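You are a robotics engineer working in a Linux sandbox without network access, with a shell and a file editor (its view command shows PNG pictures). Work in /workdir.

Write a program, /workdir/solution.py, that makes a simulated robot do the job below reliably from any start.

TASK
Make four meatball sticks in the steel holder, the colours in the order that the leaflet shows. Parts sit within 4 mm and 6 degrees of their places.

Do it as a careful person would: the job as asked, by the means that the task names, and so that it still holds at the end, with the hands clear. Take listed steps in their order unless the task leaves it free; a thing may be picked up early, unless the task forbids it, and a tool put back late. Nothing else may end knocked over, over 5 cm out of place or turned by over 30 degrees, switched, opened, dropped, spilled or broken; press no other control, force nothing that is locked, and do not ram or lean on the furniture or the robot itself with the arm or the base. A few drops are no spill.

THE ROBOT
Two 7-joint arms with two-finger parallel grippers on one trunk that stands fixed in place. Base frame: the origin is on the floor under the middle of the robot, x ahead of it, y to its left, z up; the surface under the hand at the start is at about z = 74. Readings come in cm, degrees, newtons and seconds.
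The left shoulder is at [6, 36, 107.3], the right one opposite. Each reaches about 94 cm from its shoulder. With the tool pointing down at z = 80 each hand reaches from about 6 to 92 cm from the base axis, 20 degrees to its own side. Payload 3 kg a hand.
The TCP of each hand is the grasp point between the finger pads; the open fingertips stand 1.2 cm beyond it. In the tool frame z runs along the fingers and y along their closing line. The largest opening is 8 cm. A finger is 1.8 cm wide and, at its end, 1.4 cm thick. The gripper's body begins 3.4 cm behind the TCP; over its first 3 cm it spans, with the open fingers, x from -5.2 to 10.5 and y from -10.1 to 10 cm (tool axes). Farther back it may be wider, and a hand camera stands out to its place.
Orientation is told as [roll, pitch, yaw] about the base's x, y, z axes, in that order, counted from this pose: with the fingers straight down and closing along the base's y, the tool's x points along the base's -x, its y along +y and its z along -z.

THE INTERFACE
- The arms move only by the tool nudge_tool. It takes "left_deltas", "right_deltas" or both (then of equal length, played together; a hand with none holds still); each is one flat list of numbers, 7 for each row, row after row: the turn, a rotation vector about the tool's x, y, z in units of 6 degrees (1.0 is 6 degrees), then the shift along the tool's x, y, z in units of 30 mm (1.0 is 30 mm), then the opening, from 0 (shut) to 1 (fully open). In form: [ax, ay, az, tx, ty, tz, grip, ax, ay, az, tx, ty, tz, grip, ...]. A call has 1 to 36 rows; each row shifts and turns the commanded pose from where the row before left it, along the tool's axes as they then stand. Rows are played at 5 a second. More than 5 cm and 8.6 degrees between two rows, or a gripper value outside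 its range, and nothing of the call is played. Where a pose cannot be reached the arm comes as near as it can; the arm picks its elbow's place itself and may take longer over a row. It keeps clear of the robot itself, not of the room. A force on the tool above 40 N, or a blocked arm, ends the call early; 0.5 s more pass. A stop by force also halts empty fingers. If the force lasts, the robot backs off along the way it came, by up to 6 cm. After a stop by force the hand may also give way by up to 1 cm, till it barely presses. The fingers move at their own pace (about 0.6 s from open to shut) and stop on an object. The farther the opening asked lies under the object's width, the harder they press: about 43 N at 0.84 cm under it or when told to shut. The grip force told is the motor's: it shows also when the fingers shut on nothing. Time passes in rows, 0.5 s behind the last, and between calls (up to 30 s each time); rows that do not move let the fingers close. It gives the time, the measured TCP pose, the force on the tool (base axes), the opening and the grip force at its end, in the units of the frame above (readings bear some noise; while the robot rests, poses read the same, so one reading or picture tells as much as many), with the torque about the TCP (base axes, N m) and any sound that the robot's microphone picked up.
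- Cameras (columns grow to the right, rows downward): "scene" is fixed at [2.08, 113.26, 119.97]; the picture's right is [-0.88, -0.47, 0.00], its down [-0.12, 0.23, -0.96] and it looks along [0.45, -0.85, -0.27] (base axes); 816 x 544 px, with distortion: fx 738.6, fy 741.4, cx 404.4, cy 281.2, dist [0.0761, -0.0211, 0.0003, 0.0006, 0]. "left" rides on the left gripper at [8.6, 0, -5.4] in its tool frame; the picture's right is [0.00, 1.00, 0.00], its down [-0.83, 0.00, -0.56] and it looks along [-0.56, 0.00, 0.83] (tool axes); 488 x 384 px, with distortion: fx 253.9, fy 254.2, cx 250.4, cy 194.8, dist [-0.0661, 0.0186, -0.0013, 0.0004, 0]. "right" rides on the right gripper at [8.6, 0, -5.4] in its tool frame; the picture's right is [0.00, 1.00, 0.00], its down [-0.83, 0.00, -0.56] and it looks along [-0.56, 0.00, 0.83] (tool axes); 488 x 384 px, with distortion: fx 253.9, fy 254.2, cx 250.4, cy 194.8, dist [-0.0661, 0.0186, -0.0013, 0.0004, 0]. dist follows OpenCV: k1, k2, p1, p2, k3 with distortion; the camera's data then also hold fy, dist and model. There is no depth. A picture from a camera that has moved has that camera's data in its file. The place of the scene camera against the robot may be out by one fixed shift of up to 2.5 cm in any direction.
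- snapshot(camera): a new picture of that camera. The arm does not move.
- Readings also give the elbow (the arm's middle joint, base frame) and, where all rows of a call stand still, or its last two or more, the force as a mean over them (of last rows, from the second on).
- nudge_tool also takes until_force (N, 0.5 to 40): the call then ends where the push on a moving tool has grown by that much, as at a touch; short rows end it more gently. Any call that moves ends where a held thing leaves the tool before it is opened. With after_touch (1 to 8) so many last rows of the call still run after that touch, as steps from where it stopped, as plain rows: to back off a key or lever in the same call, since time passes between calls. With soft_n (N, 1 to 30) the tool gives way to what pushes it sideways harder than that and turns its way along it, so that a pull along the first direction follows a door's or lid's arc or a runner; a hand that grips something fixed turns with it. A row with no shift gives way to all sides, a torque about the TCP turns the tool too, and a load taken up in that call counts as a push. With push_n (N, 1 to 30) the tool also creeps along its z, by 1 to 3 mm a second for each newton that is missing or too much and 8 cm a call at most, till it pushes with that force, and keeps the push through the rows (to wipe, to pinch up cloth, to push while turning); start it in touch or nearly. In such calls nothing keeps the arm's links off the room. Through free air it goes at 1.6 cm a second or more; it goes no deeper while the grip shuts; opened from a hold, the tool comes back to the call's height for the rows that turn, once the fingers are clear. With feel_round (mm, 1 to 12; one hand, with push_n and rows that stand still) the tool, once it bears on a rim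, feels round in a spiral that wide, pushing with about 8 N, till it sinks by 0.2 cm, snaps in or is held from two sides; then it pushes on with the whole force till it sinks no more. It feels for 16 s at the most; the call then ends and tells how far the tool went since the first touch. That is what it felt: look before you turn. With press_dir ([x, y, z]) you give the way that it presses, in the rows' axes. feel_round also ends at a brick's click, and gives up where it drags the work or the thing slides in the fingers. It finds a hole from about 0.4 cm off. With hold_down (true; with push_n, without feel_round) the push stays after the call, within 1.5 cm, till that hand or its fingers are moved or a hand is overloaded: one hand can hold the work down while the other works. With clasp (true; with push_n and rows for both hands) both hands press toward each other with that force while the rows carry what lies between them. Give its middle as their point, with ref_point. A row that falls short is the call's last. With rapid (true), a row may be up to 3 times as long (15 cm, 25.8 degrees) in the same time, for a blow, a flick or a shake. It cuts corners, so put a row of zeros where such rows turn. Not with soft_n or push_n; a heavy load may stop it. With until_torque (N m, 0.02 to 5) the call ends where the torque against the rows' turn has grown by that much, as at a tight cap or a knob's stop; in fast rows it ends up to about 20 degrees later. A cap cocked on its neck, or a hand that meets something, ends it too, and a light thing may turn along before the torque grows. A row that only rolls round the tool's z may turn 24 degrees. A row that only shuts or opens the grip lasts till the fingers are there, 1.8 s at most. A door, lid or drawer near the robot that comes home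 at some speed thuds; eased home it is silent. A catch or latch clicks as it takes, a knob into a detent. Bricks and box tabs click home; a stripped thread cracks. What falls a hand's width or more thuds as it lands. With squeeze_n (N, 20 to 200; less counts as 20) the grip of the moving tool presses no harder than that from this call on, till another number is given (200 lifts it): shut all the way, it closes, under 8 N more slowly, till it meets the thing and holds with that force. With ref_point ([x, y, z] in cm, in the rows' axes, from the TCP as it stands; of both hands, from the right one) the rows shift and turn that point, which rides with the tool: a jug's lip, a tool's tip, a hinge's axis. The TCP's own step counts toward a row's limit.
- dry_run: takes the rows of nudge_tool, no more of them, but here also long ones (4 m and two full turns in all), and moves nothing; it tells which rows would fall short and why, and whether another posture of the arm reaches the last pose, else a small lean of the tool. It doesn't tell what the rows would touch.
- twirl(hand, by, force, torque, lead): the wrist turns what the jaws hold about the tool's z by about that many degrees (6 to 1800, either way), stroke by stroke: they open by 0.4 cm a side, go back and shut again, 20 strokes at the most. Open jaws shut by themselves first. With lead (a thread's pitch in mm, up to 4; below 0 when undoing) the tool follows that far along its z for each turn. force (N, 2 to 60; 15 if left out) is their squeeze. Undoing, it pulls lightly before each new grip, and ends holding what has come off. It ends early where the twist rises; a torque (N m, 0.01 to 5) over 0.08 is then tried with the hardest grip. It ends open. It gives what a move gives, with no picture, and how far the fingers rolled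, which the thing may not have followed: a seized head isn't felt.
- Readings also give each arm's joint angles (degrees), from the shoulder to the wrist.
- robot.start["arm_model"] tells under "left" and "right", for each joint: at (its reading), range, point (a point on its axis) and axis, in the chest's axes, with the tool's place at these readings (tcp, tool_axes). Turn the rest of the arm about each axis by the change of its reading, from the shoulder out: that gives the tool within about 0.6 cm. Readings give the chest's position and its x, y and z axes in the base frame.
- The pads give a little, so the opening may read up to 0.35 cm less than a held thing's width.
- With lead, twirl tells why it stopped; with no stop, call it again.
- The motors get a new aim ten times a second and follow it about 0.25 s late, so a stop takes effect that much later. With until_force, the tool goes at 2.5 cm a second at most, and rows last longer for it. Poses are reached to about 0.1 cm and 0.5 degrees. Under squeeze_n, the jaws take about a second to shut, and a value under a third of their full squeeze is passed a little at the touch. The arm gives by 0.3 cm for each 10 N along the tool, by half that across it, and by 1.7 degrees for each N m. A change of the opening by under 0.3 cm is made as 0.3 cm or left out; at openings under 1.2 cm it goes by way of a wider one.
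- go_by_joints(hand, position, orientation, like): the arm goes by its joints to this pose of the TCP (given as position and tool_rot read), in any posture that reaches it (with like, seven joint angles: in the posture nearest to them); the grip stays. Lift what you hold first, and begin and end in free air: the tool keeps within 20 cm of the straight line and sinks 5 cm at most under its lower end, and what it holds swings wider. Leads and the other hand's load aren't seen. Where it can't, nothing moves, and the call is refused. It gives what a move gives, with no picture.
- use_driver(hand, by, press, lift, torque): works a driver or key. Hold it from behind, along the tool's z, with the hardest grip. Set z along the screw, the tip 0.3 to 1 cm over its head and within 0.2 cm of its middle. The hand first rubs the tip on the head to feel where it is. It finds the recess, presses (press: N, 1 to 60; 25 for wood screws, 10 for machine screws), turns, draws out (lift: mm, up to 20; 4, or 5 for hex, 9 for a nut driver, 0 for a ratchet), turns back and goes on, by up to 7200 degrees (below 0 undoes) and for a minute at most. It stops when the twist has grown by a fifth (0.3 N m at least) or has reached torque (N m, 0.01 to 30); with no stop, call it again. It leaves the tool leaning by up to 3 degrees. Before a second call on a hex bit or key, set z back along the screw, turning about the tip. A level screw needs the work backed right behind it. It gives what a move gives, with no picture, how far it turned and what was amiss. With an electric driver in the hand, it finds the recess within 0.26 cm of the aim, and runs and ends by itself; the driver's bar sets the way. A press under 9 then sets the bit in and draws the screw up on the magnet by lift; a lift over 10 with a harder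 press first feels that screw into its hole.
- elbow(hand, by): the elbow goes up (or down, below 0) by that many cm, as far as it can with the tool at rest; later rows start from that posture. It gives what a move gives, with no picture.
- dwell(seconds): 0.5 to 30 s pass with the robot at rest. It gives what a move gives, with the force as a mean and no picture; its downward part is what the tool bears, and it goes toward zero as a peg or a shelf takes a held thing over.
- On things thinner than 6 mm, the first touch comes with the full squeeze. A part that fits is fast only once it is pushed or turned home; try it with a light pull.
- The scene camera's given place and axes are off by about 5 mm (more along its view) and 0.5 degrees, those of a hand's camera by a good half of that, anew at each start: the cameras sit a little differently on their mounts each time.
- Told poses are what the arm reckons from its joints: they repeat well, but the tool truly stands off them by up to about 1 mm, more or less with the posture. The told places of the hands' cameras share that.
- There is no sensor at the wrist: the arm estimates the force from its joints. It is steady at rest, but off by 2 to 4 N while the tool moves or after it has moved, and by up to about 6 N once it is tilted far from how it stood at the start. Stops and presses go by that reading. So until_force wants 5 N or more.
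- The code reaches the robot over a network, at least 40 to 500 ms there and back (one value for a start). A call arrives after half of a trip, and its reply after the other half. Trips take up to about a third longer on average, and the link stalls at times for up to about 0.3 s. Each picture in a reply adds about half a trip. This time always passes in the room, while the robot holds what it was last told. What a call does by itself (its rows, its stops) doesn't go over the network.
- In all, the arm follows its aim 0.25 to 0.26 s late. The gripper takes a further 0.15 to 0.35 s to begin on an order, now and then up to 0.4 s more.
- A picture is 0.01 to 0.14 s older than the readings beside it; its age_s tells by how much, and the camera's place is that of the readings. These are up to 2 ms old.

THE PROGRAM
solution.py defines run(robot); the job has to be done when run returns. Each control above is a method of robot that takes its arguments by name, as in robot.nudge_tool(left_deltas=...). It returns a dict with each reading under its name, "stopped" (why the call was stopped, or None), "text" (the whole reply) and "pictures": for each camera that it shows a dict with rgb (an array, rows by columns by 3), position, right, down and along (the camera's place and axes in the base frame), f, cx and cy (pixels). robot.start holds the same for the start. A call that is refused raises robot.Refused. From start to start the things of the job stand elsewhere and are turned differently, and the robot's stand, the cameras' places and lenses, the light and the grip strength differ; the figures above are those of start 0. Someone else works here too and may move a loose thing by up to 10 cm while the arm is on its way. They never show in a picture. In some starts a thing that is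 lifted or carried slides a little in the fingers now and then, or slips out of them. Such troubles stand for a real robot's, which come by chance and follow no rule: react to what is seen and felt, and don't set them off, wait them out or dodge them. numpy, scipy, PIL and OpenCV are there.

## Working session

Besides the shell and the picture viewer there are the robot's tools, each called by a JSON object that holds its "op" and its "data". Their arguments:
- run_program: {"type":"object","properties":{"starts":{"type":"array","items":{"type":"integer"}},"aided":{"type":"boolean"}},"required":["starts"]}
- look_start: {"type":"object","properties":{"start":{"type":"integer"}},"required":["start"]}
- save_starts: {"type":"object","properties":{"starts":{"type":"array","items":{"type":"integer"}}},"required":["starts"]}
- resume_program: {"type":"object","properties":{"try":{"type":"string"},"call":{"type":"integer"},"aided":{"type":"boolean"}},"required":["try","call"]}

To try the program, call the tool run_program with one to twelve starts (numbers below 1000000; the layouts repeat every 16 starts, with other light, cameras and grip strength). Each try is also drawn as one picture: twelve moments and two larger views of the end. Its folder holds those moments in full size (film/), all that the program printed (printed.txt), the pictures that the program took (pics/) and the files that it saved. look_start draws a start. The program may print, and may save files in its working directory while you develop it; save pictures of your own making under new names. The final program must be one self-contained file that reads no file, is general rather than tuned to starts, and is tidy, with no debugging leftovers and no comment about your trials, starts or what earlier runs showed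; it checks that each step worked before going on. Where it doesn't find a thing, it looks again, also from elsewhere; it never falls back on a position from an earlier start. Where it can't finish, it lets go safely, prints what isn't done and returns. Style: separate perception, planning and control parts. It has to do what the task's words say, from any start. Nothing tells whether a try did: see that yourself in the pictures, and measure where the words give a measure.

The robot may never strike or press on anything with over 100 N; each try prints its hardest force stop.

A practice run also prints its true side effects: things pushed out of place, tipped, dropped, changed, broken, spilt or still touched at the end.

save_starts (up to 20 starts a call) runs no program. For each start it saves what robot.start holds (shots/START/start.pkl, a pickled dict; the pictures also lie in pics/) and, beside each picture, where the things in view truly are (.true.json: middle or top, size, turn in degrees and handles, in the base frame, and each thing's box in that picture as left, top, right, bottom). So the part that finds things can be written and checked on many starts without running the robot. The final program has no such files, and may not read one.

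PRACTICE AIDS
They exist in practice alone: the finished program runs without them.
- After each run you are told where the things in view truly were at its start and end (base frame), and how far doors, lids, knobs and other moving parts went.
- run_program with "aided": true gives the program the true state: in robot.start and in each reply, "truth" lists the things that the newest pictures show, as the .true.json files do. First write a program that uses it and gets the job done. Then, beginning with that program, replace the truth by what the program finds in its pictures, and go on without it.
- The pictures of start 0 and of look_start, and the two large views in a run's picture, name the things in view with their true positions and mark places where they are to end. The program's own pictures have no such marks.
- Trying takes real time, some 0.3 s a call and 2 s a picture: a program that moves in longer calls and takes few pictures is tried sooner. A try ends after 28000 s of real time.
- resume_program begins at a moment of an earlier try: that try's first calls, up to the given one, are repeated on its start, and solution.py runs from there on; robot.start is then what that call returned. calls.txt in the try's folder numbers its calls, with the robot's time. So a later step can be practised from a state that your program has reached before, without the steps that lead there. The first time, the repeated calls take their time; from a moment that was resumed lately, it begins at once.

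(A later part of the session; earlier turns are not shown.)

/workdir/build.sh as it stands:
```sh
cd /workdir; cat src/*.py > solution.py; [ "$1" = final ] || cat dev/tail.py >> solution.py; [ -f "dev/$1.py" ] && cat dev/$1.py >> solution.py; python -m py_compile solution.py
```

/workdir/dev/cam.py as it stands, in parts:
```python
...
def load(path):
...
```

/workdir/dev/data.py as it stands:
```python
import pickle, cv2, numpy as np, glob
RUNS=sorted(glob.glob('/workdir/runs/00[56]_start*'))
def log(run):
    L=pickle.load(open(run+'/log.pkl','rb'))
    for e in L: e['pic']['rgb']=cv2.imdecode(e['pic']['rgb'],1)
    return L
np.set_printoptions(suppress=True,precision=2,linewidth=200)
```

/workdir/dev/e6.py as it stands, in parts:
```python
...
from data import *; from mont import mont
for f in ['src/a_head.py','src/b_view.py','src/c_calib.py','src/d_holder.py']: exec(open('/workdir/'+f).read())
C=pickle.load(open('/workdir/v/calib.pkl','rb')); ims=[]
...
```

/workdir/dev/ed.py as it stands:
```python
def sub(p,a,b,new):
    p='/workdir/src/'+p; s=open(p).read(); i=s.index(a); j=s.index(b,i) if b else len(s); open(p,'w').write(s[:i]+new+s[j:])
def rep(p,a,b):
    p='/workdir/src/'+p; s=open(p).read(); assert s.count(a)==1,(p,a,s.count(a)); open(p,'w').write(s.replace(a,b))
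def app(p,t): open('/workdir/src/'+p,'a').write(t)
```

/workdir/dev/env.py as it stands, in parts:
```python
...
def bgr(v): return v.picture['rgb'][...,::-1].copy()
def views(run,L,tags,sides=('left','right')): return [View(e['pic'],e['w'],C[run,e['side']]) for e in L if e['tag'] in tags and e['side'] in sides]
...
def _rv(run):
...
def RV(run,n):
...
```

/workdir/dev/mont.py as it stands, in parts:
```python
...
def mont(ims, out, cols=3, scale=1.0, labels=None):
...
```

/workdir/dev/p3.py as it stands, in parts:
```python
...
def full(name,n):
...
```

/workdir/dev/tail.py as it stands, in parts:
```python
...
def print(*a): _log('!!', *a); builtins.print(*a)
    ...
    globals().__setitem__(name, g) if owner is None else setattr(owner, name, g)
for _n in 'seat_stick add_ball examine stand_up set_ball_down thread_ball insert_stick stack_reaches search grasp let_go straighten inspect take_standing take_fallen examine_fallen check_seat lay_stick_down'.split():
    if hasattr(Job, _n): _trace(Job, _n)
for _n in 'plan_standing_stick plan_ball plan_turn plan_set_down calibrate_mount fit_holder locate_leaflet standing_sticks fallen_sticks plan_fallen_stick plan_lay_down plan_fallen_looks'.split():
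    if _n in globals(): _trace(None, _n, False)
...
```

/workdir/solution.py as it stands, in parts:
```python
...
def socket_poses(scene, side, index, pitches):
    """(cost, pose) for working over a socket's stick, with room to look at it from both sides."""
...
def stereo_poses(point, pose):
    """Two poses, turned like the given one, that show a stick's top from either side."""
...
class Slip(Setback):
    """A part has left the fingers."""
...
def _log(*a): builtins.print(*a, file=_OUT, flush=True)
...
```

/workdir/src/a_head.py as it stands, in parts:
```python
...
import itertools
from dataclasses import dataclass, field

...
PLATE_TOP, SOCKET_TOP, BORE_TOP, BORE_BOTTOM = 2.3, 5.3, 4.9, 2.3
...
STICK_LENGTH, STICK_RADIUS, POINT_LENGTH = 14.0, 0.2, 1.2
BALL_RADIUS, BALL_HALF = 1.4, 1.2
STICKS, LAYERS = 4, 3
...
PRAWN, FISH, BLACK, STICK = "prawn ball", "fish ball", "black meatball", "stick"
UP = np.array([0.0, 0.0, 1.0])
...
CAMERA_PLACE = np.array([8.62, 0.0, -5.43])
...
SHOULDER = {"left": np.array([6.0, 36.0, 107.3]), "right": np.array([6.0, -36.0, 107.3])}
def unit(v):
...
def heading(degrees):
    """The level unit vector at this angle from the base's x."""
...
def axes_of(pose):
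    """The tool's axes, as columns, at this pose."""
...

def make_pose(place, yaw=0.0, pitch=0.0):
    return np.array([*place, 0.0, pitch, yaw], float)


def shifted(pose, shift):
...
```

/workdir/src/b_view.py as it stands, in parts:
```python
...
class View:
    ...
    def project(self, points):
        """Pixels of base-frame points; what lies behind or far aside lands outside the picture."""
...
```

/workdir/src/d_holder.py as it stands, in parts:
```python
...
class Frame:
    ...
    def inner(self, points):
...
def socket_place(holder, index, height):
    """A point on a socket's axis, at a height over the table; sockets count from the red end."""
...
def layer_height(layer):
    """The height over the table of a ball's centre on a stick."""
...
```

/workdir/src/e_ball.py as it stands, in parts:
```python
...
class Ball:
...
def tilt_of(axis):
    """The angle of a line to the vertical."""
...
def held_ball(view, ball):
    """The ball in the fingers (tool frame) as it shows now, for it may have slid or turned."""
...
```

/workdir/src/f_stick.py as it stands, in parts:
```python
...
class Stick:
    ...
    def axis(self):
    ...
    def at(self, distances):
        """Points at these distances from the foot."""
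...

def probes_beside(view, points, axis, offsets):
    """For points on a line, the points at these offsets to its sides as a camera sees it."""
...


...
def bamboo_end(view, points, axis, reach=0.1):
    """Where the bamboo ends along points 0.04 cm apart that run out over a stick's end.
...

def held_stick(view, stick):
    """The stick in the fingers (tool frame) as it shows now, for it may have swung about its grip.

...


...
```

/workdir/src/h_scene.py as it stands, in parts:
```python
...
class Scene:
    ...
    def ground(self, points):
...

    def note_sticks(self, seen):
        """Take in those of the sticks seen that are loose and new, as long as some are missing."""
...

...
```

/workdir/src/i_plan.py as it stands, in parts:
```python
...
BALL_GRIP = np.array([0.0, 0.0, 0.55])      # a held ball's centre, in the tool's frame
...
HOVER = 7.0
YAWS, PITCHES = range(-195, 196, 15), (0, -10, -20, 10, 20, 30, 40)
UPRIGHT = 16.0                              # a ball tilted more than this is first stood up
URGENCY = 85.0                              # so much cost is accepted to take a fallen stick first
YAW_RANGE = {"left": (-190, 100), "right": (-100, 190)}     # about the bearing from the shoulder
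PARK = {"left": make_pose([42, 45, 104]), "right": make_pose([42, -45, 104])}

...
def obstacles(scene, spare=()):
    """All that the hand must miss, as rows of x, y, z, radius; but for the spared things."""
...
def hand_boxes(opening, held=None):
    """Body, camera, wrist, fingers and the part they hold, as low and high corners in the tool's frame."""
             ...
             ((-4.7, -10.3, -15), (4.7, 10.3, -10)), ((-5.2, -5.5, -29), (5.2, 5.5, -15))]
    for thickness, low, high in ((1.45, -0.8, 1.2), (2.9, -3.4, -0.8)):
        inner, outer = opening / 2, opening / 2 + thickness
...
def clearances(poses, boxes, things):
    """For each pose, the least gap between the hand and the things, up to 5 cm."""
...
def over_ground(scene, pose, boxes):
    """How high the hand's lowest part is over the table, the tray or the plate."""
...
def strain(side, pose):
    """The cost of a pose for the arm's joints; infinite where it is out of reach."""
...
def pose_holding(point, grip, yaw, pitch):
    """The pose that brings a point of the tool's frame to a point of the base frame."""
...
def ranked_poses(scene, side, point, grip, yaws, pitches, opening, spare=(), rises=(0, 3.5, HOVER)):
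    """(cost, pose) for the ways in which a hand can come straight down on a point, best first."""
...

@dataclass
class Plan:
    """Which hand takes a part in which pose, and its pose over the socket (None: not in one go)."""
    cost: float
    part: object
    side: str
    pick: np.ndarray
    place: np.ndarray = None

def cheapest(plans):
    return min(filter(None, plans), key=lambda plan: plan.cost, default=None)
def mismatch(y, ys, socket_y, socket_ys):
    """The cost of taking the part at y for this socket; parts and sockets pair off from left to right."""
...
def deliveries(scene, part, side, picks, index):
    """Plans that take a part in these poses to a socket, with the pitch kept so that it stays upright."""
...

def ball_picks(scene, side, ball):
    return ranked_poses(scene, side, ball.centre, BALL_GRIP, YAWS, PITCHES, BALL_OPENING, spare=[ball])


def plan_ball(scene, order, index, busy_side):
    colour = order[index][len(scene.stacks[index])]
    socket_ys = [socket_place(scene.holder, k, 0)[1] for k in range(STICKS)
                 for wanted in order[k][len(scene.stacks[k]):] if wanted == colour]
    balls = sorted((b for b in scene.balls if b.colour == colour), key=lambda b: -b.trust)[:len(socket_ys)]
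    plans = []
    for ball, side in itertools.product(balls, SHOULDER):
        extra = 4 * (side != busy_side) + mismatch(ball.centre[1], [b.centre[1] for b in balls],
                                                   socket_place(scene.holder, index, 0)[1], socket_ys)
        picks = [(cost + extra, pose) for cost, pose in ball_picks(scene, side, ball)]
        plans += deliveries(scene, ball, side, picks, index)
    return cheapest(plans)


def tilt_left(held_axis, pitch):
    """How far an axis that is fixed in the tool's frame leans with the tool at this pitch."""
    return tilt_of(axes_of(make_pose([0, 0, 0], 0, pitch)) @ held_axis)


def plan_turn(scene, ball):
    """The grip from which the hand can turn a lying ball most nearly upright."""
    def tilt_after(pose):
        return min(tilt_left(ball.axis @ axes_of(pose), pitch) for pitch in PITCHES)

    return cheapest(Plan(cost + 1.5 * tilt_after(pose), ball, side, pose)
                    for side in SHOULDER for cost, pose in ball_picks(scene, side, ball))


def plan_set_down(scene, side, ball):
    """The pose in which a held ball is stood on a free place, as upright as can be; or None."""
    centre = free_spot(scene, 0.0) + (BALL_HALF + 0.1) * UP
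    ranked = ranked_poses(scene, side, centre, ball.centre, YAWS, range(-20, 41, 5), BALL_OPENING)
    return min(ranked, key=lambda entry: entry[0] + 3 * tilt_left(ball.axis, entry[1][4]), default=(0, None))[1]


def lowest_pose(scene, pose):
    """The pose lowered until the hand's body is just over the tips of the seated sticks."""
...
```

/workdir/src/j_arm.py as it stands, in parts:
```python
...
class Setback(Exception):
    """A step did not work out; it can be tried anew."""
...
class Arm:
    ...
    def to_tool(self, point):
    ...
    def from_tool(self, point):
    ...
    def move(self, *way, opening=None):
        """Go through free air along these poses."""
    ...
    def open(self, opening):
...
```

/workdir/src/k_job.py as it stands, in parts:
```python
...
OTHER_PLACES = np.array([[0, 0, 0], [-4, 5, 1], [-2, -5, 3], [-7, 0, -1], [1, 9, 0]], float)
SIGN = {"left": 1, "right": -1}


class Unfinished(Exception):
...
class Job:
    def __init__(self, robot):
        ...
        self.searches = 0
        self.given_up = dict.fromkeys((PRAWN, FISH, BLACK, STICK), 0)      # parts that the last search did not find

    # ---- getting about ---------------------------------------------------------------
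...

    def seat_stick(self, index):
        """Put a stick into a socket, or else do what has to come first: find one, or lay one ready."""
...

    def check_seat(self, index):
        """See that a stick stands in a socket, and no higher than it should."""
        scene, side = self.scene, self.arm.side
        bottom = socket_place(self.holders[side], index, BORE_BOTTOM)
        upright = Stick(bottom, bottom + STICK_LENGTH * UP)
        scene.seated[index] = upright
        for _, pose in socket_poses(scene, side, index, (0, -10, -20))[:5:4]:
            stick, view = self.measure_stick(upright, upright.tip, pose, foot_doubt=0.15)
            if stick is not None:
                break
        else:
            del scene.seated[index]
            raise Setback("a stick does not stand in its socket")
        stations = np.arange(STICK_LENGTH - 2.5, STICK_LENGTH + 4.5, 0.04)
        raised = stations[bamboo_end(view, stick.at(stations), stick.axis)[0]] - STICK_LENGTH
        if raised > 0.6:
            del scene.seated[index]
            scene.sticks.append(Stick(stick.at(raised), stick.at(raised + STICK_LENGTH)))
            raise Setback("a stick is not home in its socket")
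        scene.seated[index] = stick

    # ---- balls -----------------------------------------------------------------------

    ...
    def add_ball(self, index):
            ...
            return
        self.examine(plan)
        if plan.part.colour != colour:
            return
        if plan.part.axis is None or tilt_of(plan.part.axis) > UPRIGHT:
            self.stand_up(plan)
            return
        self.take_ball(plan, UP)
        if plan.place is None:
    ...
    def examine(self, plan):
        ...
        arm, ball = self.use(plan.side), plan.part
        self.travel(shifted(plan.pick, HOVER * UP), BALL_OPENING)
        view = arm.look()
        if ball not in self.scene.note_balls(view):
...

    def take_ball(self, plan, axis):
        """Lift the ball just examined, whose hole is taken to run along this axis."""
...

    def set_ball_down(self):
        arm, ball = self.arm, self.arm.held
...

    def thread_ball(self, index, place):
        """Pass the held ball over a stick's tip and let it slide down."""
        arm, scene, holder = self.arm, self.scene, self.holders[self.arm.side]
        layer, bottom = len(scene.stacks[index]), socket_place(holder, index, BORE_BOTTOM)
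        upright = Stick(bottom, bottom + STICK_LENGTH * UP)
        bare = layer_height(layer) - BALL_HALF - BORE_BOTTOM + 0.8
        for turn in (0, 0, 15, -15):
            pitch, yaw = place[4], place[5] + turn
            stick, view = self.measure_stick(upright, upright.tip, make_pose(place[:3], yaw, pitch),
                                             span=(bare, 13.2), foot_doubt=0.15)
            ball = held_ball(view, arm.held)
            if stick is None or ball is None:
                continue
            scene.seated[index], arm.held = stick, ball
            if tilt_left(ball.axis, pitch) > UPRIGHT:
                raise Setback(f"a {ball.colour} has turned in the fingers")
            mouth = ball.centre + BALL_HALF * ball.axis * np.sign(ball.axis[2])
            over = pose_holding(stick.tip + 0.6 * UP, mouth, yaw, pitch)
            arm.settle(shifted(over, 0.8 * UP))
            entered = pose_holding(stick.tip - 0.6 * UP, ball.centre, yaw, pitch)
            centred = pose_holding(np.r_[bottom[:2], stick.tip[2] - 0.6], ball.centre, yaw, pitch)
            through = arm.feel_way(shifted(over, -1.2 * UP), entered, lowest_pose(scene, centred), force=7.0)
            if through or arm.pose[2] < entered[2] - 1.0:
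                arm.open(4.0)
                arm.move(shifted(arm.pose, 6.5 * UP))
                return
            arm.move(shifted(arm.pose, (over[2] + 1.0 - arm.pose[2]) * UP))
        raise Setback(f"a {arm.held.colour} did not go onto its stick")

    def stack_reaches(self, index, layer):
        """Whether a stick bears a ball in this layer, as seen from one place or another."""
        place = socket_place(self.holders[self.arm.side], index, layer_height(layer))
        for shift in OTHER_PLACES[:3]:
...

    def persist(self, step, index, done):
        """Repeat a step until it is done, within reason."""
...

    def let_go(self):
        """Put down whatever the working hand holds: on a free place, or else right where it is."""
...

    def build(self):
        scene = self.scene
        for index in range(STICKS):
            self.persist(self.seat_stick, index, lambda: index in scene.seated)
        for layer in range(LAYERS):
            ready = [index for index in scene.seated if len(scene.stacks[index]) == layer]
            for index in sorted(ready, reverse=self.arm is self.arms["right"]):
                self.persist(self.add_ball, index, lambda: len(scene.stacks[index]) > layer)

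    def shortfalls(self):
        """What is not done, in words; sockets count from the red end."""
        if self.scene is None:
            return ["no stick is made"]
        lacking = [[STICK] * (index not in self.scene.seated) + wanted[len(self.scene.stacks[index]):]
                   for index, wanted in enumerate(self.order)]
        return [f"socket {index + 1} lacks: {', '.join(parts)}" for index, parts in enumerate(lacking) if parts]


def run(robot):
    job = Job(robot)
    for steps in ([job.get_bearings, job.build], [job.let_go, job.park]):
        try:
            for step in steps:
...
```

```bash
cd /workdir && python - <<'E'
import json,glob
f=sorted(glob.glob('shots/0/pics/*scene*.true.json'))[0]
j=json.load(open(f)); print(j.keys())
for t in j['things'] if 'things' in j else list(j.values())[0]:
    if 'ball' not in t['name']: print(t)
exec(open('dev/env.py').read())
for run in sorted(glob.glob('runs/0*')):
    if not os.path.exists(run+'/views.pkl'): continue
    V=pickle.load(open(run+'/views.pkl','rb')); H={}
    for n in V:
        for t in V[n][3] or []:
            if 'ball' not in t['name'] and 'stick' not in t['name']: H.setdefault(t['name'],set()).add(tuple(t.get('centre',t.get('top',()))))
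    print(run,{k:len(v) for k,v in H.items() if len(v)>1},list(H))
E
```

```text
dict_keys(['time_s', 'things'])
{'name': 'bamboo stick', 'centre': [76.9, 9.3, 81.9], 'size': [0.4, 0.4, 14.0], 'yaw': -90.0, 'tilt': 3, 'foot_top_z': [74.9, 88.9], 'box': [293, 262, 301, 325]}
{'name': 'bamboo stick', 'centre': [76.9, 3.3, 81.9], 'size': [0.4, 0.4, 14.0], 'yaw': -90.0, 'tilt': 3, 'foot_top_z': [74.9, 88.9], 'box': [312, 255, 319, 316]}
{'name': 'bamboo stick', 'centre': [76.5, -2.7, 81.9], 'size': [0.4, 0.4, 14.0], 'yaw': -90.0, 'tilt': 3, 'foot_top_z': [74.9, 88.9], 'box': [334, 249, 337, 307]}
{'name': 'bamboo stick', 'centre': [76.4, -9.2, 81.9], 'size': [0.4, 0.4, 14.0], 'yaw': -90.0, 'tilt': 3, 'foot_top_z': [74.9, 88.9], 'box': [352, 242, 356, 299]}
runs/008_start0 {} []
runs/009_start0 {} []
runs/009_start1 {} []
runs/009_start2 {} []
runs/009_start3 {} []
runs/010_start3 {} []
runs/010_start7 {} []
runs/011_start11 {} []
runs/011_start12 {} []
runs/011_start2 {} []
runs/011_start3 {} []
runs/012_start10 {} []
runs/012_start4 {} []
runs/012_start5 {} []
runs/012_start6 {} []
runs/012_start8 {} []
runs/012_start9 {} []
```

```bash
cd /workdir && cat > dev/h5.py <<'E'
exec(open('/workdir/dev/env.py').read())
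import re
np.set_printoptions(suppress=True,precision=2,linewidth=200)
R=[]
for run in sorted(glob.glob('/workdir/runs/0*')):
    if not os.path.exists(run+'/views.pkl'): continue
    name=os.path.basename(run); txt=open(run+'/out.txt').read()
    for m in re.finditer(r'= hole_axis \(V(\d+), \[([^\]]*)\]\) -> (.*)',txt):
        c=np.array(m[2].split(),float)
        if c[2]>80: continue
        T=_rv(name)[int(m[1])][4]
        t=min(T,key=lambda t:np.linalg.norm(c-t['centre']))
        ax=None if m[3]=='None' else np.array(m[3].strip('[]').split(),float)
        tt=min(t['tilt'],180-t['tilt'])
        R.append((tt,np.nan if ax is None else tilt_of(unit(ax))))
        if (ax is None and tt<30) or (ax is not None and abs(R[-1][1]-tt)>9): print(name,m[1],t['name'],R[-1])
    print(name,'shown first/any',len(re.findall(r'ball_shown_at.*True',txt)),len(re.findall(r'ball_shown_at.*False',txt)),len(re.findall(r'stack_reaches  -> False',txt)))
R=np.array(R); print(len(R),(R[:,0]<10).sum(),np.nanpercentile(R[R[:,0]<3,1],[50,90,99,100]))
E
python dev/h5.py
```

```text
008_start0 shown first/any 5 0 0
009_start0 shown first/any 12 0 0
009_start1 178 pierced fish ball (76, np.float64(65.74737582412651))
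009_start1 286 pierced prawn ball (76, np.float64(63.80581450924595))
009_start1 shown first/any 12 3 1
009_start2 shown first/any 12 0 0
009_start3 shown first/any 9 0 0
010_start3 shown first/any 0 0 0
010_start7 shown first/any 0 0 0
011_start11 shown first/any 0 0 0
011_start12 shown first/any 0 0 0
011_start2 shown first/any 0 0 0
011_start3 shown first/any 0 0 0
012_start10 340 pierced black meatball (76, np.float64(66.46297301931214))
012_start10 shown first/any 10 3 1
012_start4 shown first/any 12 0 0
012_start5 503 pierced black meatball (76, np.float64(65.11754456225403))
012_start5 shown first/any 10 3 1
012_start6 shown first/any 12 0 0
012_start8 shown first/any 12 0 0
012_start9 292 pierced fish ball (0, nan)
012_start9 295 pierced fish ball (0, nan)
012_start9 shown first/any 12 0 0
197 140 [2.36 4.59 7.16 7.82]
```

```bash
cd /workdir && python - <<'E'
exec(open('dev/ed.py').read())
rep('i_plan.py','''YAWS, PITCHES = range(-195, 196, 15), (0, -10, -20, 10, 20, 30, 40)
''','''YAWS, PITCHES = range(-195, 196, 15), (0, -10, -20, 10, 20, 30, 40, 50, 60)
''')
rep('i_plan.py','''URGENCY = 85.0                              # so much cost is accepted to take a fallen stick first
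''','''URGENCY = 85.0                              # so much cost is accepted to take a fallen stick first
TIGHT = 75.0                                # a ball whose grip costs more is first pushed into the open
''')
sub('i_plan.py','def ball_picks(','def tilt_left','''def ball_picks(scene, side, ball):
    return ranked_poses(scene, side, ball.centre, BALL_GRIP, YAWS, PITCHES, BALL_OPENING, spare=[ball])


def plan_ball(scene, order, index, busy_side):
    """The best way to get a ball of the next colour for a socket, or None."""
    colour = order[index][len(scene.stacks[index])]
    socket_ys = [socket_place(scene.holder, k, 0)[1] for k in range(STICKS)
                 for wanted in order[k][len(scene.stacks[k]):] if wanted == colour]
    balls = sorted((b for b in scene.balls if b.colour == colour), key=lambda b: -b.trust)[:len(socket_ys)]
    plans = []
    for ball, side in itertools.product(balls, SHOULDER):
        extra = 4 * (side != busy_side) + mismatch(ball.centre[1], [b.centre[1] for b in balls],
                                                   socket_place(scene.holder, index, 0)[1], socket_ys)
        picks = [(cost + extra, pose) for cost, pose in ball_picks(scene, side, ball)]
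        plans += deliveries(scene, ball, side, picks, index)
    if all(plan.cost > TIGHT for plan in plans):
        plans += [plan_push(scene, ball) for ball in balls if grip_cost(scene, ball, ball.centre) > TIGHT]
    return cheapest(plans)


def grip_cost(scene, ball, centre):
    """The cost of the best grip on a ball if it lay at this centre, up to twice that of a tight one."""
    return min([2 * TIGHT] + [cost for side in SHOULDER for cost, _ in
                              ranked_poses(scene, side, centre, BALL_GRIP, YAWS, PITCHES, BALL_OPENING, [ball])[:1]])


def plan_push(scene, ball):
    """A level stroke of the shut fingers that brings a ball to where it is easier to grip; or None."""
    things, boxes, travels, strokes = obstacles(scene, [ball]), hand_boxes(0.0), np.arange(0, 6.1, 0.5), {}
    for angle, turn, side in itertools.product(range(0, 360, 15), (0, 90, 180, 270), SHOULDER):
        way, touch = heading(angle), BALL_RADIUS + (1.45 if turn % 180 else 0.95)
        track = ball.centre + travels[:, None] * way
        free = (np.linalg.norm(track[:, None] - things[:, :3], axis=2) - things[:, 3]).min(1) > BALL_HALF - 0.1
        yaws = [yaw for yaw in YAWS if (yaw + turn - angle) % 360 == 0 and free[:4].all()]
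        pitches = [pitch for pitch in PITCHES if turn or pitch <= 20]
        for cost, start in ranked_poses(scene, side, ball.centre - (touch + 0.6) * way, np.array([0, 0, 0.9]),
                                        yaws, pitches, 0.0, [ball]):
            poses = [shifted(start, (0.6 + travel) * way) for travel in travels]
            clear = free & (clearances(poses, boxes, things) > 0.1) & [strain(side, pose) < 25 for pose in poses]
            last = np.argmin(np.r_[clear, False]) - 1
            if last > 0 and over_ground(scene, poses[last], boxes) > 0.1:
                strokes.setdefault(angle, []).append(Push(cost - 8 * travels[last], ball, side, start,
                                                          poses[last], track[last]))
    pushes = [cheapest(options) for options in strokes.values()]
    for push in pushes:
        push.goal[2] = scene.ground(push.goal) + BALL_HALF
        push.cost = 0.5 * (push.cost + grip_cost(scene, ball, push.goal)) + TIGHT
    return cheapest(pushes)


def plan_hole_look(scene, ball, eyes):
    """The plan from over whose grip the camera sees most of the sides that these eyes have not faced; or None."""
    axes = np.array([heading(angle) + rise * UP for angle in range(0, 360, 10) for rise in (0.1, 0.4, 1.0, 3.0)])

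    def faced(eye):
        return np.abs(unit(axes) @ unit(eye - ball.centre)) > 0.62

    unseen = ~np.any([faced(eye) for eye in eyes], axis=0)
    return cheapest(Plan(cost - 150 * faced(eye_of(pose))[unseen].sum() / max(unseen.sum(), 1),
                         ball, side, shifted(pose, -HOVER * UP))
                    for side in SHOULDER for cost, pose in
                    ranked_poses(scene, side, ball.centre + HOVER * UP, BALL_GRIP, YAWS, (0, -15, -30),
                                 BALL_OPENING, rises=(0,)))


''')
rep('i_plan.py','''def cheapest(plans):''','''@dataclass
class Push(Plan):
    """A stroke from the pose of the pick to that of the place, which should bring a ball to a goal."""
    goal: np.ndarray = None


def cheapest(plans):''')
rep('a_head.py','''def make_pose(''','''def eye_of(pose):
    """The place of the hand's camera at this pose."""
    return pose[:3] + axes_of(pose) @ CAMERA_PLACE


def make_pose(''')
rep('i_plan.py',"YAWS, range(-20, 41, 5), BALL_OPENING)","YAWS, range(-20, 61, 5), BALL_OPENING)")
E
cat > dev/p4.py <<'E'
exec(open('/workdir/dev/p3.py').read().split("if __name__")[0])
name=sys.argv[1]; n=tuple(int(c) for c in sys.argv[2])
sc=full(name,n); o=sc.holder.origin; print(n,o)
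for dx,dy in [(-2.5,0),(-2.5,9.75),(-1,0),(0,0),(1,6.5),(0,12.2),(2.5,0),(2.5,3.25),(2.5,9.75),(4.5,1.5),(4.5,3.25),(6,3.25),(8,1.5)]:
    p=o+[dx,dy,0]; p[2]=sc.ground(p)+1.2
    b=Ball(p,FISH); sc.balls=[b]; s='%s'%((dx,dy),); t0=time.time()
    for k in range(4):
        c=grip_cost(sc,b,b.centre); s+=' grip %.0f'%c
        if c<=TIGHT: break
        r=plan_push(sc,b)
        if r is None: s+=' NO PUSH'; break
        if r.cost>c and c<150: s+=' (push %.0f)'%r.cost; break
        s+=' | %.0f %s p%d y%d -> %s'%(r.cost,r.side[0],r.pick[4],r.pick[5],(r.goal-o)[:2].round(1)); b.centre=r.goal
    print(s,'%.0fs'%(time.time()-t0),flush=True)
E
python dev/p4.py 012_start10 3322 > v/a.txt & python dev/p4.py 012_start5 3322 > v/b.txt; wait; cat v/a.txt v/b.txt
```

```text
Traceback (most recent call last):
Traceback (most recent call last):
  File "/workdir/dev/p4.py", line 1, in <module>
    exec(open('/workdir/dev/p3.py').read().split("if __name__")[0])
    ~~~~^^^^^^^^^^^^^^^^^^^^^^^^^^^^^^^^^^^^^^^^^^^^^^^^^^^^^^^^^^^
  File "<string>", line 1
    exec(open('/workdir/dev/b9.py').read().split("
                                                 ^
SyntaxError: unterminated string literal (detected at line 1)
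  File "/workdir/dev/p4.py", line 1, in <module>
    exec(open('/workdir/dev/p3.py').read().split("if __name__")[0])
    ~~~~^^^^^^^^^^^^^^^^^^^^^^^^^^^^^^^^^^^^^^^^^^^^^^^^^^^^^^^^^^^
  File "<string>", line 1
    exec(open('/workdir/dev/b9.py').read().split("
                                                 ^
SyntaxError: unterminated string literal (detected at line 1)
```

```bash
cd /workdir && sed -i "1s/.*/exec(open('\/workdir\/dev\/b9.py').read().rsplit('if __name__',1)[0])/" dev/p3.py && sed -i "1s/.*/exec(open('\/workdir\/dev\/p3.py').read().rsplit('if __name__',1)[0])/" dev/p4.py; python dev/p4.py 012_start10 3322 > v/a.txt & python dev/p4.py 012_start5 3322 > v/b.txt; wait; cat v/a.txt v/b.txt
```

```text
(3, 3, 2, 2) [65.76 -4.82 74.05]
(-2.5, 0) grip 89 | 89 l p60 y-180 -> [-2.5 -6. ] grip 33 4s
(-2.5, 9.75) grip 120 | 99 l p60 y-165 -> [-2.9 11.2] grip 27 2s
(-1, 0) grip 150 | 146 l p60 y-180 -> [2. 0.] grip 150 | 167 r p10 y0 -> [1.5 0. ] grip 150 | 161 l p60 y-180 -> [2. 0.] grip 150 | 167 r p10 y0 -> [1.5 0. ] 7s
(0, 0) grip 150 | 154 r p60 y180 -> [2. 0.] grip 150 | 167 r p10 y0 -> [1.5 0. ] grip 150 | 161 l p60 y-180 -> [2. 0.] grip 150 | 167 r p10 y0 -> [1.5 0. ] 7s
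(1, 6.5) grip 150 | 159 l p60 y-180 -> [2.  6.5] grip 150 | 159 l p40 y45 -> [1.6 6.1] grip 150 | 188 l p60 y-180 -> [2.1 6.1] grip 150 NO PUSH 7s
(0, 12.2) grip 86 NO PUSH 1s
(2.5, 0) grip 93 (push 165) 2s
(2.5, 3.25) grip 150 NO PUSH 1s
(2.5, 9.75) grip 150 NO PUSH 1s
(4.5, 1.5) grip 126 NO PUSH 1s
(4.5, 3.25) grip 150 NO PUSH 1s
(6, 3.25) grip 58 0s
(8, 1.5) grip 9 0s
(3, 3, 2, 2) [70.72  0.08 74.02]
(-2.5, 0) grip 91 | 88 l p60 y-180 -> [-2.5 -6. ] grip 30 4s
(-2.5, 9.75) grip 126 | 98 l p60 y-165 -> [-2.9 11.2] grip 26 2s
(-1, 0) grip 150 | 146 l p60 y-180 -> [2. 0.] grip 150 NO PUSH 3s
(0, 0) grip 150 | 154 l p60 y-180 -> [2. 0.] grip 150 NO PUSH 3s
(1, 6.5) grip 150 | 159 l p60 y-180 -> [2.  6.5] grip 150 | 174 l p10 y0 -> [1.5 6.5] grip 150 | 161 l p60 y-180 -> [2.  6.5] grip 150 | 174 l p10 y0 -> [1.5 6.5] 5s
(0, 12.2) grip 85 NO PUSH 0s
(2.5, 0) grip 150 NO PUSH 1s
(2.5, 3.25) grip 150 NO PUSH 1s
(2.5, 9.75) grip 150 NO PUSH 1s
(4.5, 1.5) grip 150 NO PUSH 1s
(4.5, 3.25) grip 150 NO PUSH 1s
(6, 3.25) grip 150 NO PUSH 1s
(8, 1.5) grip 91 (push 122) 1s
```

```bash
cd /workdir && python - <<'E'
exec(open('dev/env.py').read())
ims=[]
V=_rv('012_start4')
ns=[n for n in V if V[n][2]<0.5][:1]+[n for n in V if 2.4<V[n][2]<2.7][-1:]
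for n in ns:
    v=RV('012_start4',n); im=cv2.resize(bgr(v),None,fx=3,fy=3,interpolation=cv2.INTER_CUBIC); h=v.opening/2
    for x,col in ((0.9,(0,255,255)),):
        for z in (1.2,0,-0.8,-1.4,-2.0,-2.6):
            for y in (0,1.0,1.45,2.0,2.5,2.9):
                p=(v.project(v.from_tool([x,h+y,z]))+0.5)*3
                cv2.circle(im,tuple(p.astype(int)),3,col,-1)
            cv2.putText(im,str(z),tuple((p+[8,4]).astype(int)),0,0.5,col,1)
    ims.append(im[650:,450:1350])
mont(ims,'v/t.png',2)
E
```

```text
(no output)
```

View /workdir/v/t.png

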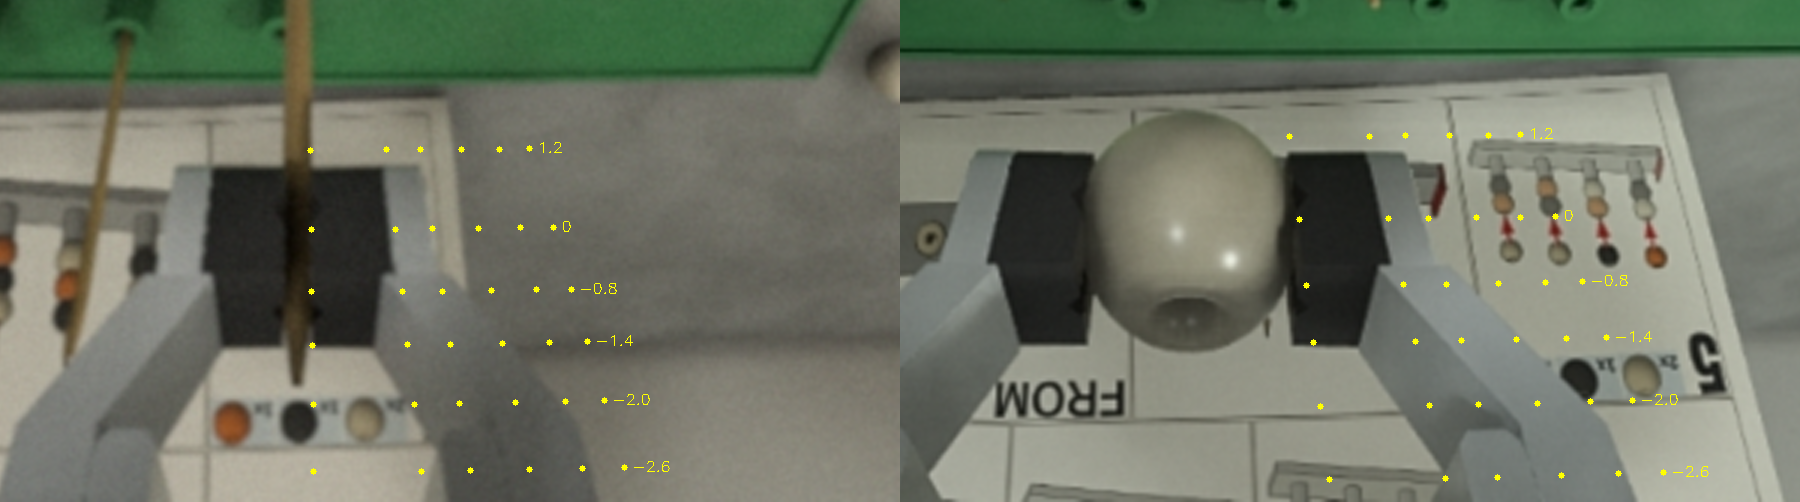

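```bash
cd /workdir && python - <<'E'
exec(open('dev/ed.py').read())
rep('i_plan.py',"((1.45, -0.8, 1.2), (2.9, -3.4, -0.8)):","((1.45, -0.5, 1.2), (1.9, -1.0, -0.5), (2.35, -1.6, -1.0), (2.9, -3.4, -1.6)):")
sub('i_plan.py','def grip_cost(','def plan_hole_look','''def grip_cost(scene, ball, centre):
    """The cost of the best grip on a ball if it lay at this centre; with none, more the nearer it is to the sockets."""
    costs = [cost for side in SHOULDER
             for cost, _ in ranked_poses(scene, side, centre, BALL_GRIP, YAWS, PITCHES, BALL_OPENING, [ball])]
    return min(costs, default=3 * TIGHT - 10 * abs(scene.holder.inner(centre)[1]))


def plan_push(scene, ball):
    """A level stroke of the shut fingers that frees a ball from a tight place; None if none is needed or helps."""
    tightness = grip_cost(scene, ball, ball.centre)
    if tightness < TIGHT:
        return None
    things, boxes, travels, strokes = obstacles(scene, [ball]), hand_boxes(0.0), np.arange(0, 6.1, 0.25), {}
    for angle, turn, side in itertools.product(range(0, 360, 15), (0, 90, 180, 270), SHOULDER):
        way, touch = heading(angle), BALL_RADIUS + (1.45 if turn % 180 else 0.8)
        track = ball.centre + travels[:, None] * way
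        free = (np.linalg.norm(track[:, None] - things[:, :3], axis=2) - things[:, 3]).min(1) > BALL_HALF - 0.1
        yaws = [yaw for yaw in YAWS if (yaw + turn - angle) % 360 == 0 and free[:5].all()]
        pitches = [pitch for pitch in PITCHES if turn or pitch <= 20]
        for cost, start in ranked_poses(scene, side, ball.centre - (touch + 0.6) * way, np.array([0, 0, 0.9]),
                                        yaws, pitches, 0.0, [ball]):
            poses = [shifted(start, (0.6 + travel) * way) for travel in travels]
            clear = free & (clearances(poses, boxes, things) > 0) & [strain(side, pose) < 25 for pose in poses]
            last = np.argmin(np.r_[clear, False]) - 1
            if last > 2 and over_ground(scene, poses[last], boxes) > 0.1:
                goal = np.r_[track[last, :2], scene.ground(track[last]) + BALL_HALF]
                strokes.setdefault(angle, []).append(Push(cost - 20 * travels[last], ball, side, start, poses[last], goal))
    pushes = []
    for push in map(cheapest, strokes.values()):
        left = grip_cost(scene, ball, push.goal)
        if left < tightness - 5:
            pushes.append(replace(push, cost=TIGHT + 0.1 * push.cost + 0.4 * left))
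    return cheapest(pushes)


''')
rep('i_plan.py',"[plan_push(scene, ball) for ball in balls if grip_cost(scene, ball, ball.centre) > TIGHT]","[plan_push(scene, ball) for ball in balls]")
rep('a_head.py',"import dataclass, field","import dataclass, field, replace")

rep('k_job.py','''        self.examine(plan)
        if plan.part.colour != colour:
            return
''','''        self.examine(plan)
        if plan.part.colour != colour:
            return
        if isinstance(plan, Push):
            self.push_free(plan.part)
            return
''')
rep('k_job.py','''        self.travel(shifted(plan.pick, HOVER * UP), BALL_OPENING)
        view = arm.look()''','''        self.travel(shifted(plan.pick, HOVER * UP), BALL_OPENING)
        view = arm.look()''')
sub('k_job.py','    def take_ball(','    def set_ball_down','''    def push_free(self, ball):
        """Push the ball just examined out of a place where the fingers cannot take it."""
        push = plan_push(self.scene, ball)
        if push is None:
            return
        arm, above = self.use(push.side), shifted(push.pick, HOVER * UP)
        self.travel(above, 0.0)
        arm.settle(above)
        if arm.feel_way(push.pick):
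            arm.feel_way(push.place, step=0.3)
            ball.centre, ball.axis, ball.distance = push.goal, None, np.inf
            arm.move(push.pick)
        self.scene.mishaps.append(push.pick)
        arm.move(above)

    def take_ball(self, plan, axis):
        """Lift the ball just examined, whose hole is taken to run along this axis."""
        arm, scene, ball = self.arm, self.scene, plan.part
        pitch, yaw = plan.pick[4:]
        picks = ranked_poses(scene, arm.side, ball.centre, BALL_GRIP, [yaw], [pitch], BALL_OPENING, [ball])
        if not picks:
            raise Setback(f"there is no room to take a {ball.colour} as planned")
        _, pick = picks[0]
        arm.settle(shifted(pick, HOVER * UP))
        ball.axis = None
        self.grasp(pick, 2 * BALL_RADIUS)
        scene.balls.remove(ball)
        arm.held = Ball(arm.to_tool(ball.centre) * [1, 0, 1], ball.colour, axis=axis @ axes_of(arm.pose))
        arm.move(shifted(arm.pose, HOVER * UP))

    def stand_up(self, plan):
        """Find a ball's hole by looking round it; if the ball lies, turn it and set it down."""
        scene, ball, eyes = self.scene, plan.part, [eye_of(self.arm.pose)]
        while ball.axis is None and len(eyes) < 5 and (look := plan_hole_look(scene, ball, eyes)):
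            self.examine(look)
            eyes.append(eye_of(self.arm.pose))
        if ball.axis is not None:
            if tilt_of(ball.axis) < UPRIGHT:
                return
            plan = plan_turn(scene, ball) or plan
        self.examine(plan)
        self.take_ball(plan, UP if ball.axis is None else ball.axis)
        self.set_ball_down()

''')
sub('k_job.py','    def thread_ball(','    def stack_reaches','''    def thread_ball(self, index, place):
        """Pass the held ball over a stick's tip and let it slide down."""
        arm, scene, holder = self.arm, self.scene, self.holders[self.arm.side]
        layer, bottom = len(scene.stacks[index]), socket_place(holder, index, BORE_BOTTOM)
        upright = Stick(bottom, bottom + STICK_LENGTH * UP)
        bare, stick_seen = layer_height(layer) - BALL_HALF - BORE_BOTTOM + 0.8, False
        for turn in (0, 0, 15, -15):
            pitch, yaw = place[4], place[5] + turn
            stick, view = self.measure_stick(upright, upright.tip, make_pose(place[:3], yaw, pitch),
                                             span=(bare, 13.2), foot_doubt=0.15)
            if stick is None:
                continue
            stick_seen, scene.seated[index] = True, stick
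            ball = arm.held = held_ball(view, arm.held)
            if tilt_left(ball.axis, pitch) > UPRIGHT:
                raise Setback(f"a {ball.colour} has turned in the fingers")
            mouth = ball.centre + BALL_HALF * ball.axis * np.sign(ball.axis[2])
            over = pose_holding(stick.tip + 0.6 * UP, mouth, yaw, pitch)
            entered = pose_holding(stick.tip - 0.1 * UP, ball.centre, yaw, pitch)
            centred = pose_holding(np.r_[bottom[:2], stick.tip[2] - 0.6], ball.centre, yaw, pitch)
            arm.settle(shifted(over, 0.8 * UP))
            arm.feel_way(shifted(over, -1.2 * UP), entered, centred, lowest_pose(scene, centred))
            if arm.pose[2] < entered[2] + 0.2:
                arm.open(4.0)
                arm.move(shifted(arm.pose, 6.5 * UP))
                return
            arm.move(shifted(arm.pose, (over[2] + 1.0 - arm.pose[2]) * UP))
        if not stick_seen:
            scene.clear_socket(index)
        raise Setback(f"a {arm.held.colour} did not go onto its stick")

''')
sub('k_job.py','    def persist(','    def let_go','''    def persist(self, step, index, wanted):
        """Repeat a step as long as it is wanted, within reason."""
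        for _ in range(TRIES):
            if not wanted():
                return
            try:
                step(index)
            except Setback as setback:
                print(setback)
                self.let_go()

''')
sub('k_job.py','    def build(','    def shortfalls','''    def build(self):
        """Seat the sticks, then fill them layer by layer; what is lacking at the end is tried anew."""
        scene = self.scene
        for _ in range(ROUNDS):
            self.given_up = dict.fromkeys((PRAWN, FISH, BLACK, STICK), 0)
            for index in range(STICKS):
                self.persist(self.seat_stick, index, lambda: index not in scene.seated)
            for layer in range(LAYERS):
                for index in sorted(scene.seated, reverse=self.arm is self.arms["right"]):
                    self.persist(self.add_ball, index,
                                 lambda: index in scene.seated and len(scene.stacks[index]) == layer)
            self.inspect()
            if not self.shortfalls():
                return

    def inspect(self):
        """Look whether the sticks still bear what was put on them, and strike off what they don't."""
        for index, stack in enumerate(self.scene.stacks):
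            while stack and not self.stack_reaches(index, len(stack) - 1):
                stack.pop()

''')
rep('k_job.py','''        self.given_up = dict.fromkeys((PRAWN, FISH, BLACK, STICK), 0)      # parts that the last search did not find
''','''        self.given_up = {}          # for each kind of part, how many the last search did not find
''')
rep('k_job.py','''SIGN = {"left": 1, "right": -1}
''','''SIGN = {"left": 1, "right": -1}
ROUNDS, TRIES = 3, 8
''')
rep('h_scene.py','''    def note_sticks(''','''    def clear_socket(self, index):
        del self.seated[index]
        self.stacks[index].clear()

    def note_sticks(''')
E
sed -i "s/'seat_stick add_ball examine/'seat_stick push_free add_ball examine/; s/'plan_standing_stick plan_ball/'plan_standing_stick plan_push plan_hole_look plan_ball/" dev/tail.py
sed -i 's/if r.cost>c and c<150/if r.cost>c/' dev/p4.py
python dev/p4.py 012_start10 3322 > v/a.txt & python dev/p4.py 012_start6 1100 > v/b.txt; wait; cat v/a.txt v/b.txt
```

```text
(3, 3, 2, 2) [65.76 -4.82 74.05]
(-2.5, 0) grip 89 | 80 l p60 y-180 -> [-2.5 -6. ] grip 33 6s
(-2.5, 9.75) grip 120 | 86 l p60 y-165 -> [-2.9 11.2] grip 27 3s
(-1, 0) grip 215 | 107 l p60 y-180 -> [2.5 0. ] grip 93 NO PUSH 7s
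(0, 0) grip 225 | 110 l p60 y-180 -> [2.5 0. ] grip 93 NO PUSH 6s
(1, 6.5) grip 215 | 114 l p60 y-180 -> [2.5 6.5] grip 99 NO PUSH 6s
(0, 12.2) grip 86 NO PUSH 1s
(2.5, 0) grip 93 NO PUSH 3s
(2.5, 3.25) grip 200 NO PUSH 2s
(2.5, 9.75) grip 200 NO PUSH 2s
(4.5, 1.5) grip 126 NO PUSH 1s
(4.5, 3.25) grip 180 NO PUSH 1s
(6, 3.25) grip 58 0s
(8, 1.5) grip 9 0s
(1, 1, 0, 0) [60.55 -9.83 74.  ]
(-2.5, 0) grip 33 0s
(-2.5, 9.75) grip 74 0s
(-1, 0) grip 215 | 99 l p60 y-180 -> [2.5 0. ] grip 73 5s
(0, 0) grip 225 | 102 l p60 y-180 -> [2.5 0. ] grip 73 5s
(1, 6.5) grip 215 | 109 l p60 y-180 -> [2.5 6.5] grip 85 NO PUSH 10s
(0, 12.2) grip 81 NO PUSH 1s
(2.5, 0) grip 73 0s
(2.5, 3.25) grip 200 | 117 r p20 y0 -> [2.5 2.2] grip 107 NO PUSH 6s
(2.5, 9.75) grip 123 NO PUSH 3s
(4.5, 1.5) grip 18 0s
(4.5, 3.25) grip 18 0s
(6, 3.25) grip 9 0s
(8, 1.5) grip 8 0s
```

```bash
cd /workdir && python - <<'E'
exec(open('dev/ed.py').read())
rep('h_scene.py','''    def clear_socket(self, index):
        del self.seated[index]
        self.stacks[index].clear()

''','')
sub('k_job.py','    def check_seat(','    # ---- balls','''    def check_seat(self, index):
        """See that a stick stands in a socket, and no higher than it should."""
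        scene, side = self.scene, self.arm.side
        scene.seated[index] = stick_in_socket(self.holders[side], index)
        for _, pose in socket_poses(scene, side, index, (0, -10, -20))[:5:4]:
            stick, view = self.measure_seated(index, pose)
            if stick is not None:
                break
        else:
            del scene.seated[index]
            raise Setback("a stick does not stand in its socket")
        raised = rise_of(view, stick)
        if raised > 0.6:
            del scene.seated[index]
            scene.sticks.append(Stick(stick.at(raised), stick.at(raised + STICK_LENGTH)))
            raise Setback("a stick is not home in its socket")
        scene.seated[index] = stick

''')
rep('k_job.py','''    def seat_stick(self, index):''','''    def measure_seated(self, index, pose):
        """The same for the stick in a socket, by its bare part."""
        upright = stick_in_socket(self.holders[self.arm.side], index)
        bare = layer_height(len(self.scene.stacks[index])) - BALL_HALF - BORE_BOTTOM + 0.8
        return self.measure_stick(upright, upright.tip, pose, span=(bare, 13.2), foot_doubt=0.15)

    def seat_stick(self, index):''')
rep('f_stick.py','''def probes_beside(''','''def stick_in_socket(holder, index):
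    """How a stick should stand in a socket."""
    return Stick(*(socket_place(holder, index, BORE_BOTTOM + length) for length in (0, STICK_LENGTH)))


def probes_beside(''')
rep('f_stick.py','''def held_stick(''','''def rise_of(view, stick):
    """How much farther up a stick ends than its fitted line says."""
    stations = np.arange(STICK_LENGTH - 2.5, STICK_LENGTH + 4.5, 0.04)
    return stations[bamboo_end(view, stick.at(stations), stick.axis)[0]] - STICK_LENGTH


def held_stick(''')
sub('k_job.py','    def thread_ball(','    def stack_reaches','''    def thread_ball(self, index, place):
        """Pass the held ball over a stick's tip and let it slide down.

        Once the tip is inside, the ball is let go even if it binds: lifting it would draw the stick.
        """
        arm, scene = self.arm, self.scene
        middle = socket_place(self.holders[arm.side], index, 0)[:2]
        for turn in (0, 0, 15, -15):
            pitch, yaw = place[4], place[5] + turn
            stick, view = self.measure_seated(index, make_pose(place[:3], yaw, pitch))
            if stick is None:
                continue
            scene.seated[index] = stick
            ball = arm.held = held_ball(view, arm.held)
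            if tilt_left(ball.axis, pitch) > UPRIGHT:
                raise Setback(f"a {ball.colour} has turned in the fingers")
            mouth = ball.centre + BALL_HALF * ball.axis * np.sign(ball.axis[2])
            over = pose_holding(stick.tip + 0.6 * UP, mouth, yaw, pitch)
            entered = pose_holding(stick.tip - 0.1 * UP, ball.centre, yaw, pitch)
            centred = pose_holding(np.r_[middle, stick.tip[2] - 0.6], ball.centre, yaw, pitch)
            arm.settle(shifted(over, 0.8 * UP))
            arm.feel_way(shifted(over, -1.2 * UP), entered, centred, lowest_pose(scene, centred))
            if arm.pose[2] < entered[2] + 0.2:
                arm.open(4.0)
                arm.move(shifted(arm.pose, 6.5 * UP))
                return
            arm.move(shifted(arm.pose, (over[2] + 1.0 - arm.pose[2]) * UP))
        raise Setback(f"a {arm.held.colour} did not go onto its stick")

''')
sub('k_job.py','    def persist(','    def let_go','''    def attempt(self, step, index):
        try:
            step(index)
        except Setback as setback:
            print(setback)
            self.let_go()

    def persist(self, step, index, wanted):
        """Repeat a step as long as it is wanted, within reason."""
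        for _ in range(TRIES):
            if wanted():
                self.attempt(step, index)

''')
sub('k_job.py','    def build(','    def shortfalls','''    def build(self):
        """Seat the sticks, then fill them layer by layer; what is lacking at the end is tried anew."""
        scene = self.scene
        for _ in range(ROUNDS):
            self.given_up = dict.fromkeys((PRAWN, FISH, BLACK, STICK), 0)
            for index in range(STICKS):
                self.persist(self.seat_stick, index, lambda: index not in scene.seated)
            for layer in range(LAYERS):
                for index in self.sweep():
                    self.persist(self.add_ball, index,
                                 lambda: index in scene.seated and len(scene.stacks[index]) == layer)
            for index in self.sweep():
                self.attempt(self.inspect, index)
            if not self.shortfalls():
                return

    def sweep(self):
        """The sockets, from the side of the working hand to the other."""
        sign = SIGN[self.sides()[0]]
        return sorted(range(STICKS), key=lambda index: -sign * socket_place(self.scene.holder, index, 0)[1])

    def inspect(self, index):
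        """Look whether a socket still holds what was put there, and strike off what it doesn't."""
        stack = self.scene.stacks[index]
        self.use("left" if socket_place(self.scene.holder, index, 0)[1] > 0 else "right")
        while stack and not self.stack_reaches(index, len(stack) - 1):
            stack.pop()
        if len(stack) < LAYERS:
            self.check_seat(index)

''')
E
cat > dev/jam.py <<'E'


# ---- DEV: thread with the ball tilted on purpose ----
_rng = np.random.default_rng(int(_time.time() * 1000) % 2 ** 31)
_thr = Job.thread_ball; _done = set()
def _thr2(s, index, place):
    key = (index, len(s.scene.stacks[index]))
    if key not in _done:
        _done.add(key); place = place.copy(); d = _rng.uniform(6, 15); place[4] -= d if place[4] > -15 else -d
        _log('JAM tilt', d)
    return _thr(s, index, place)
Job.thread_ball = _thr2
E
cat > dev/dropc.py <<'E'


# ---- DEV: drop balls on purpose over the plate ----
_rng = np.random.default_rng(int(_time.time() * 1000) % 2 ** 31)
_thr = Job.thread_ball; _dropped = set()
def _thr2(s, index, place):
    key = (index, len(s.scene.stacks[index]))
    if key not in _dropped and (key[0] + key[1]) % 2 == 0:
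        _dropped.add(key)
        a = s.arm; p = stereo_poses(place[:3], place)[_rng.integers(2)]
        p[:2] += _rng.uniform(-1, 1, 2) * [2.0, 1.0]
        s.travel(p); a.open(3.6); s.robot.dwell(seconds=3); v = a.look()
        _log('DROP', p[:3] - s.scene.holder.origin, [(t['name'].split()[1], t['centre'] - s.scene.holder.origin, t['tilt']) for t in _S['truth'] if 'ball' in t['name'] and t['centre'][2] < 79 and abs(t['centre'][0] - s.scene.holder.origin[0]) < 7 and abs(t['centre'][1] - p[1]) < 10])
        raise Slip('drop')
    return _thr(s, index, place)
Job.thread_ball = _thr2
def print(*a): _log('!!', *a); str(a[0]).startswith(('Not', 'Done')) and builtins.print(*a)
E
sh build.sh jam && python -m pyflakes solution.py 2>&1 | head
```

```text
python3.13: No module named pyflakes
```

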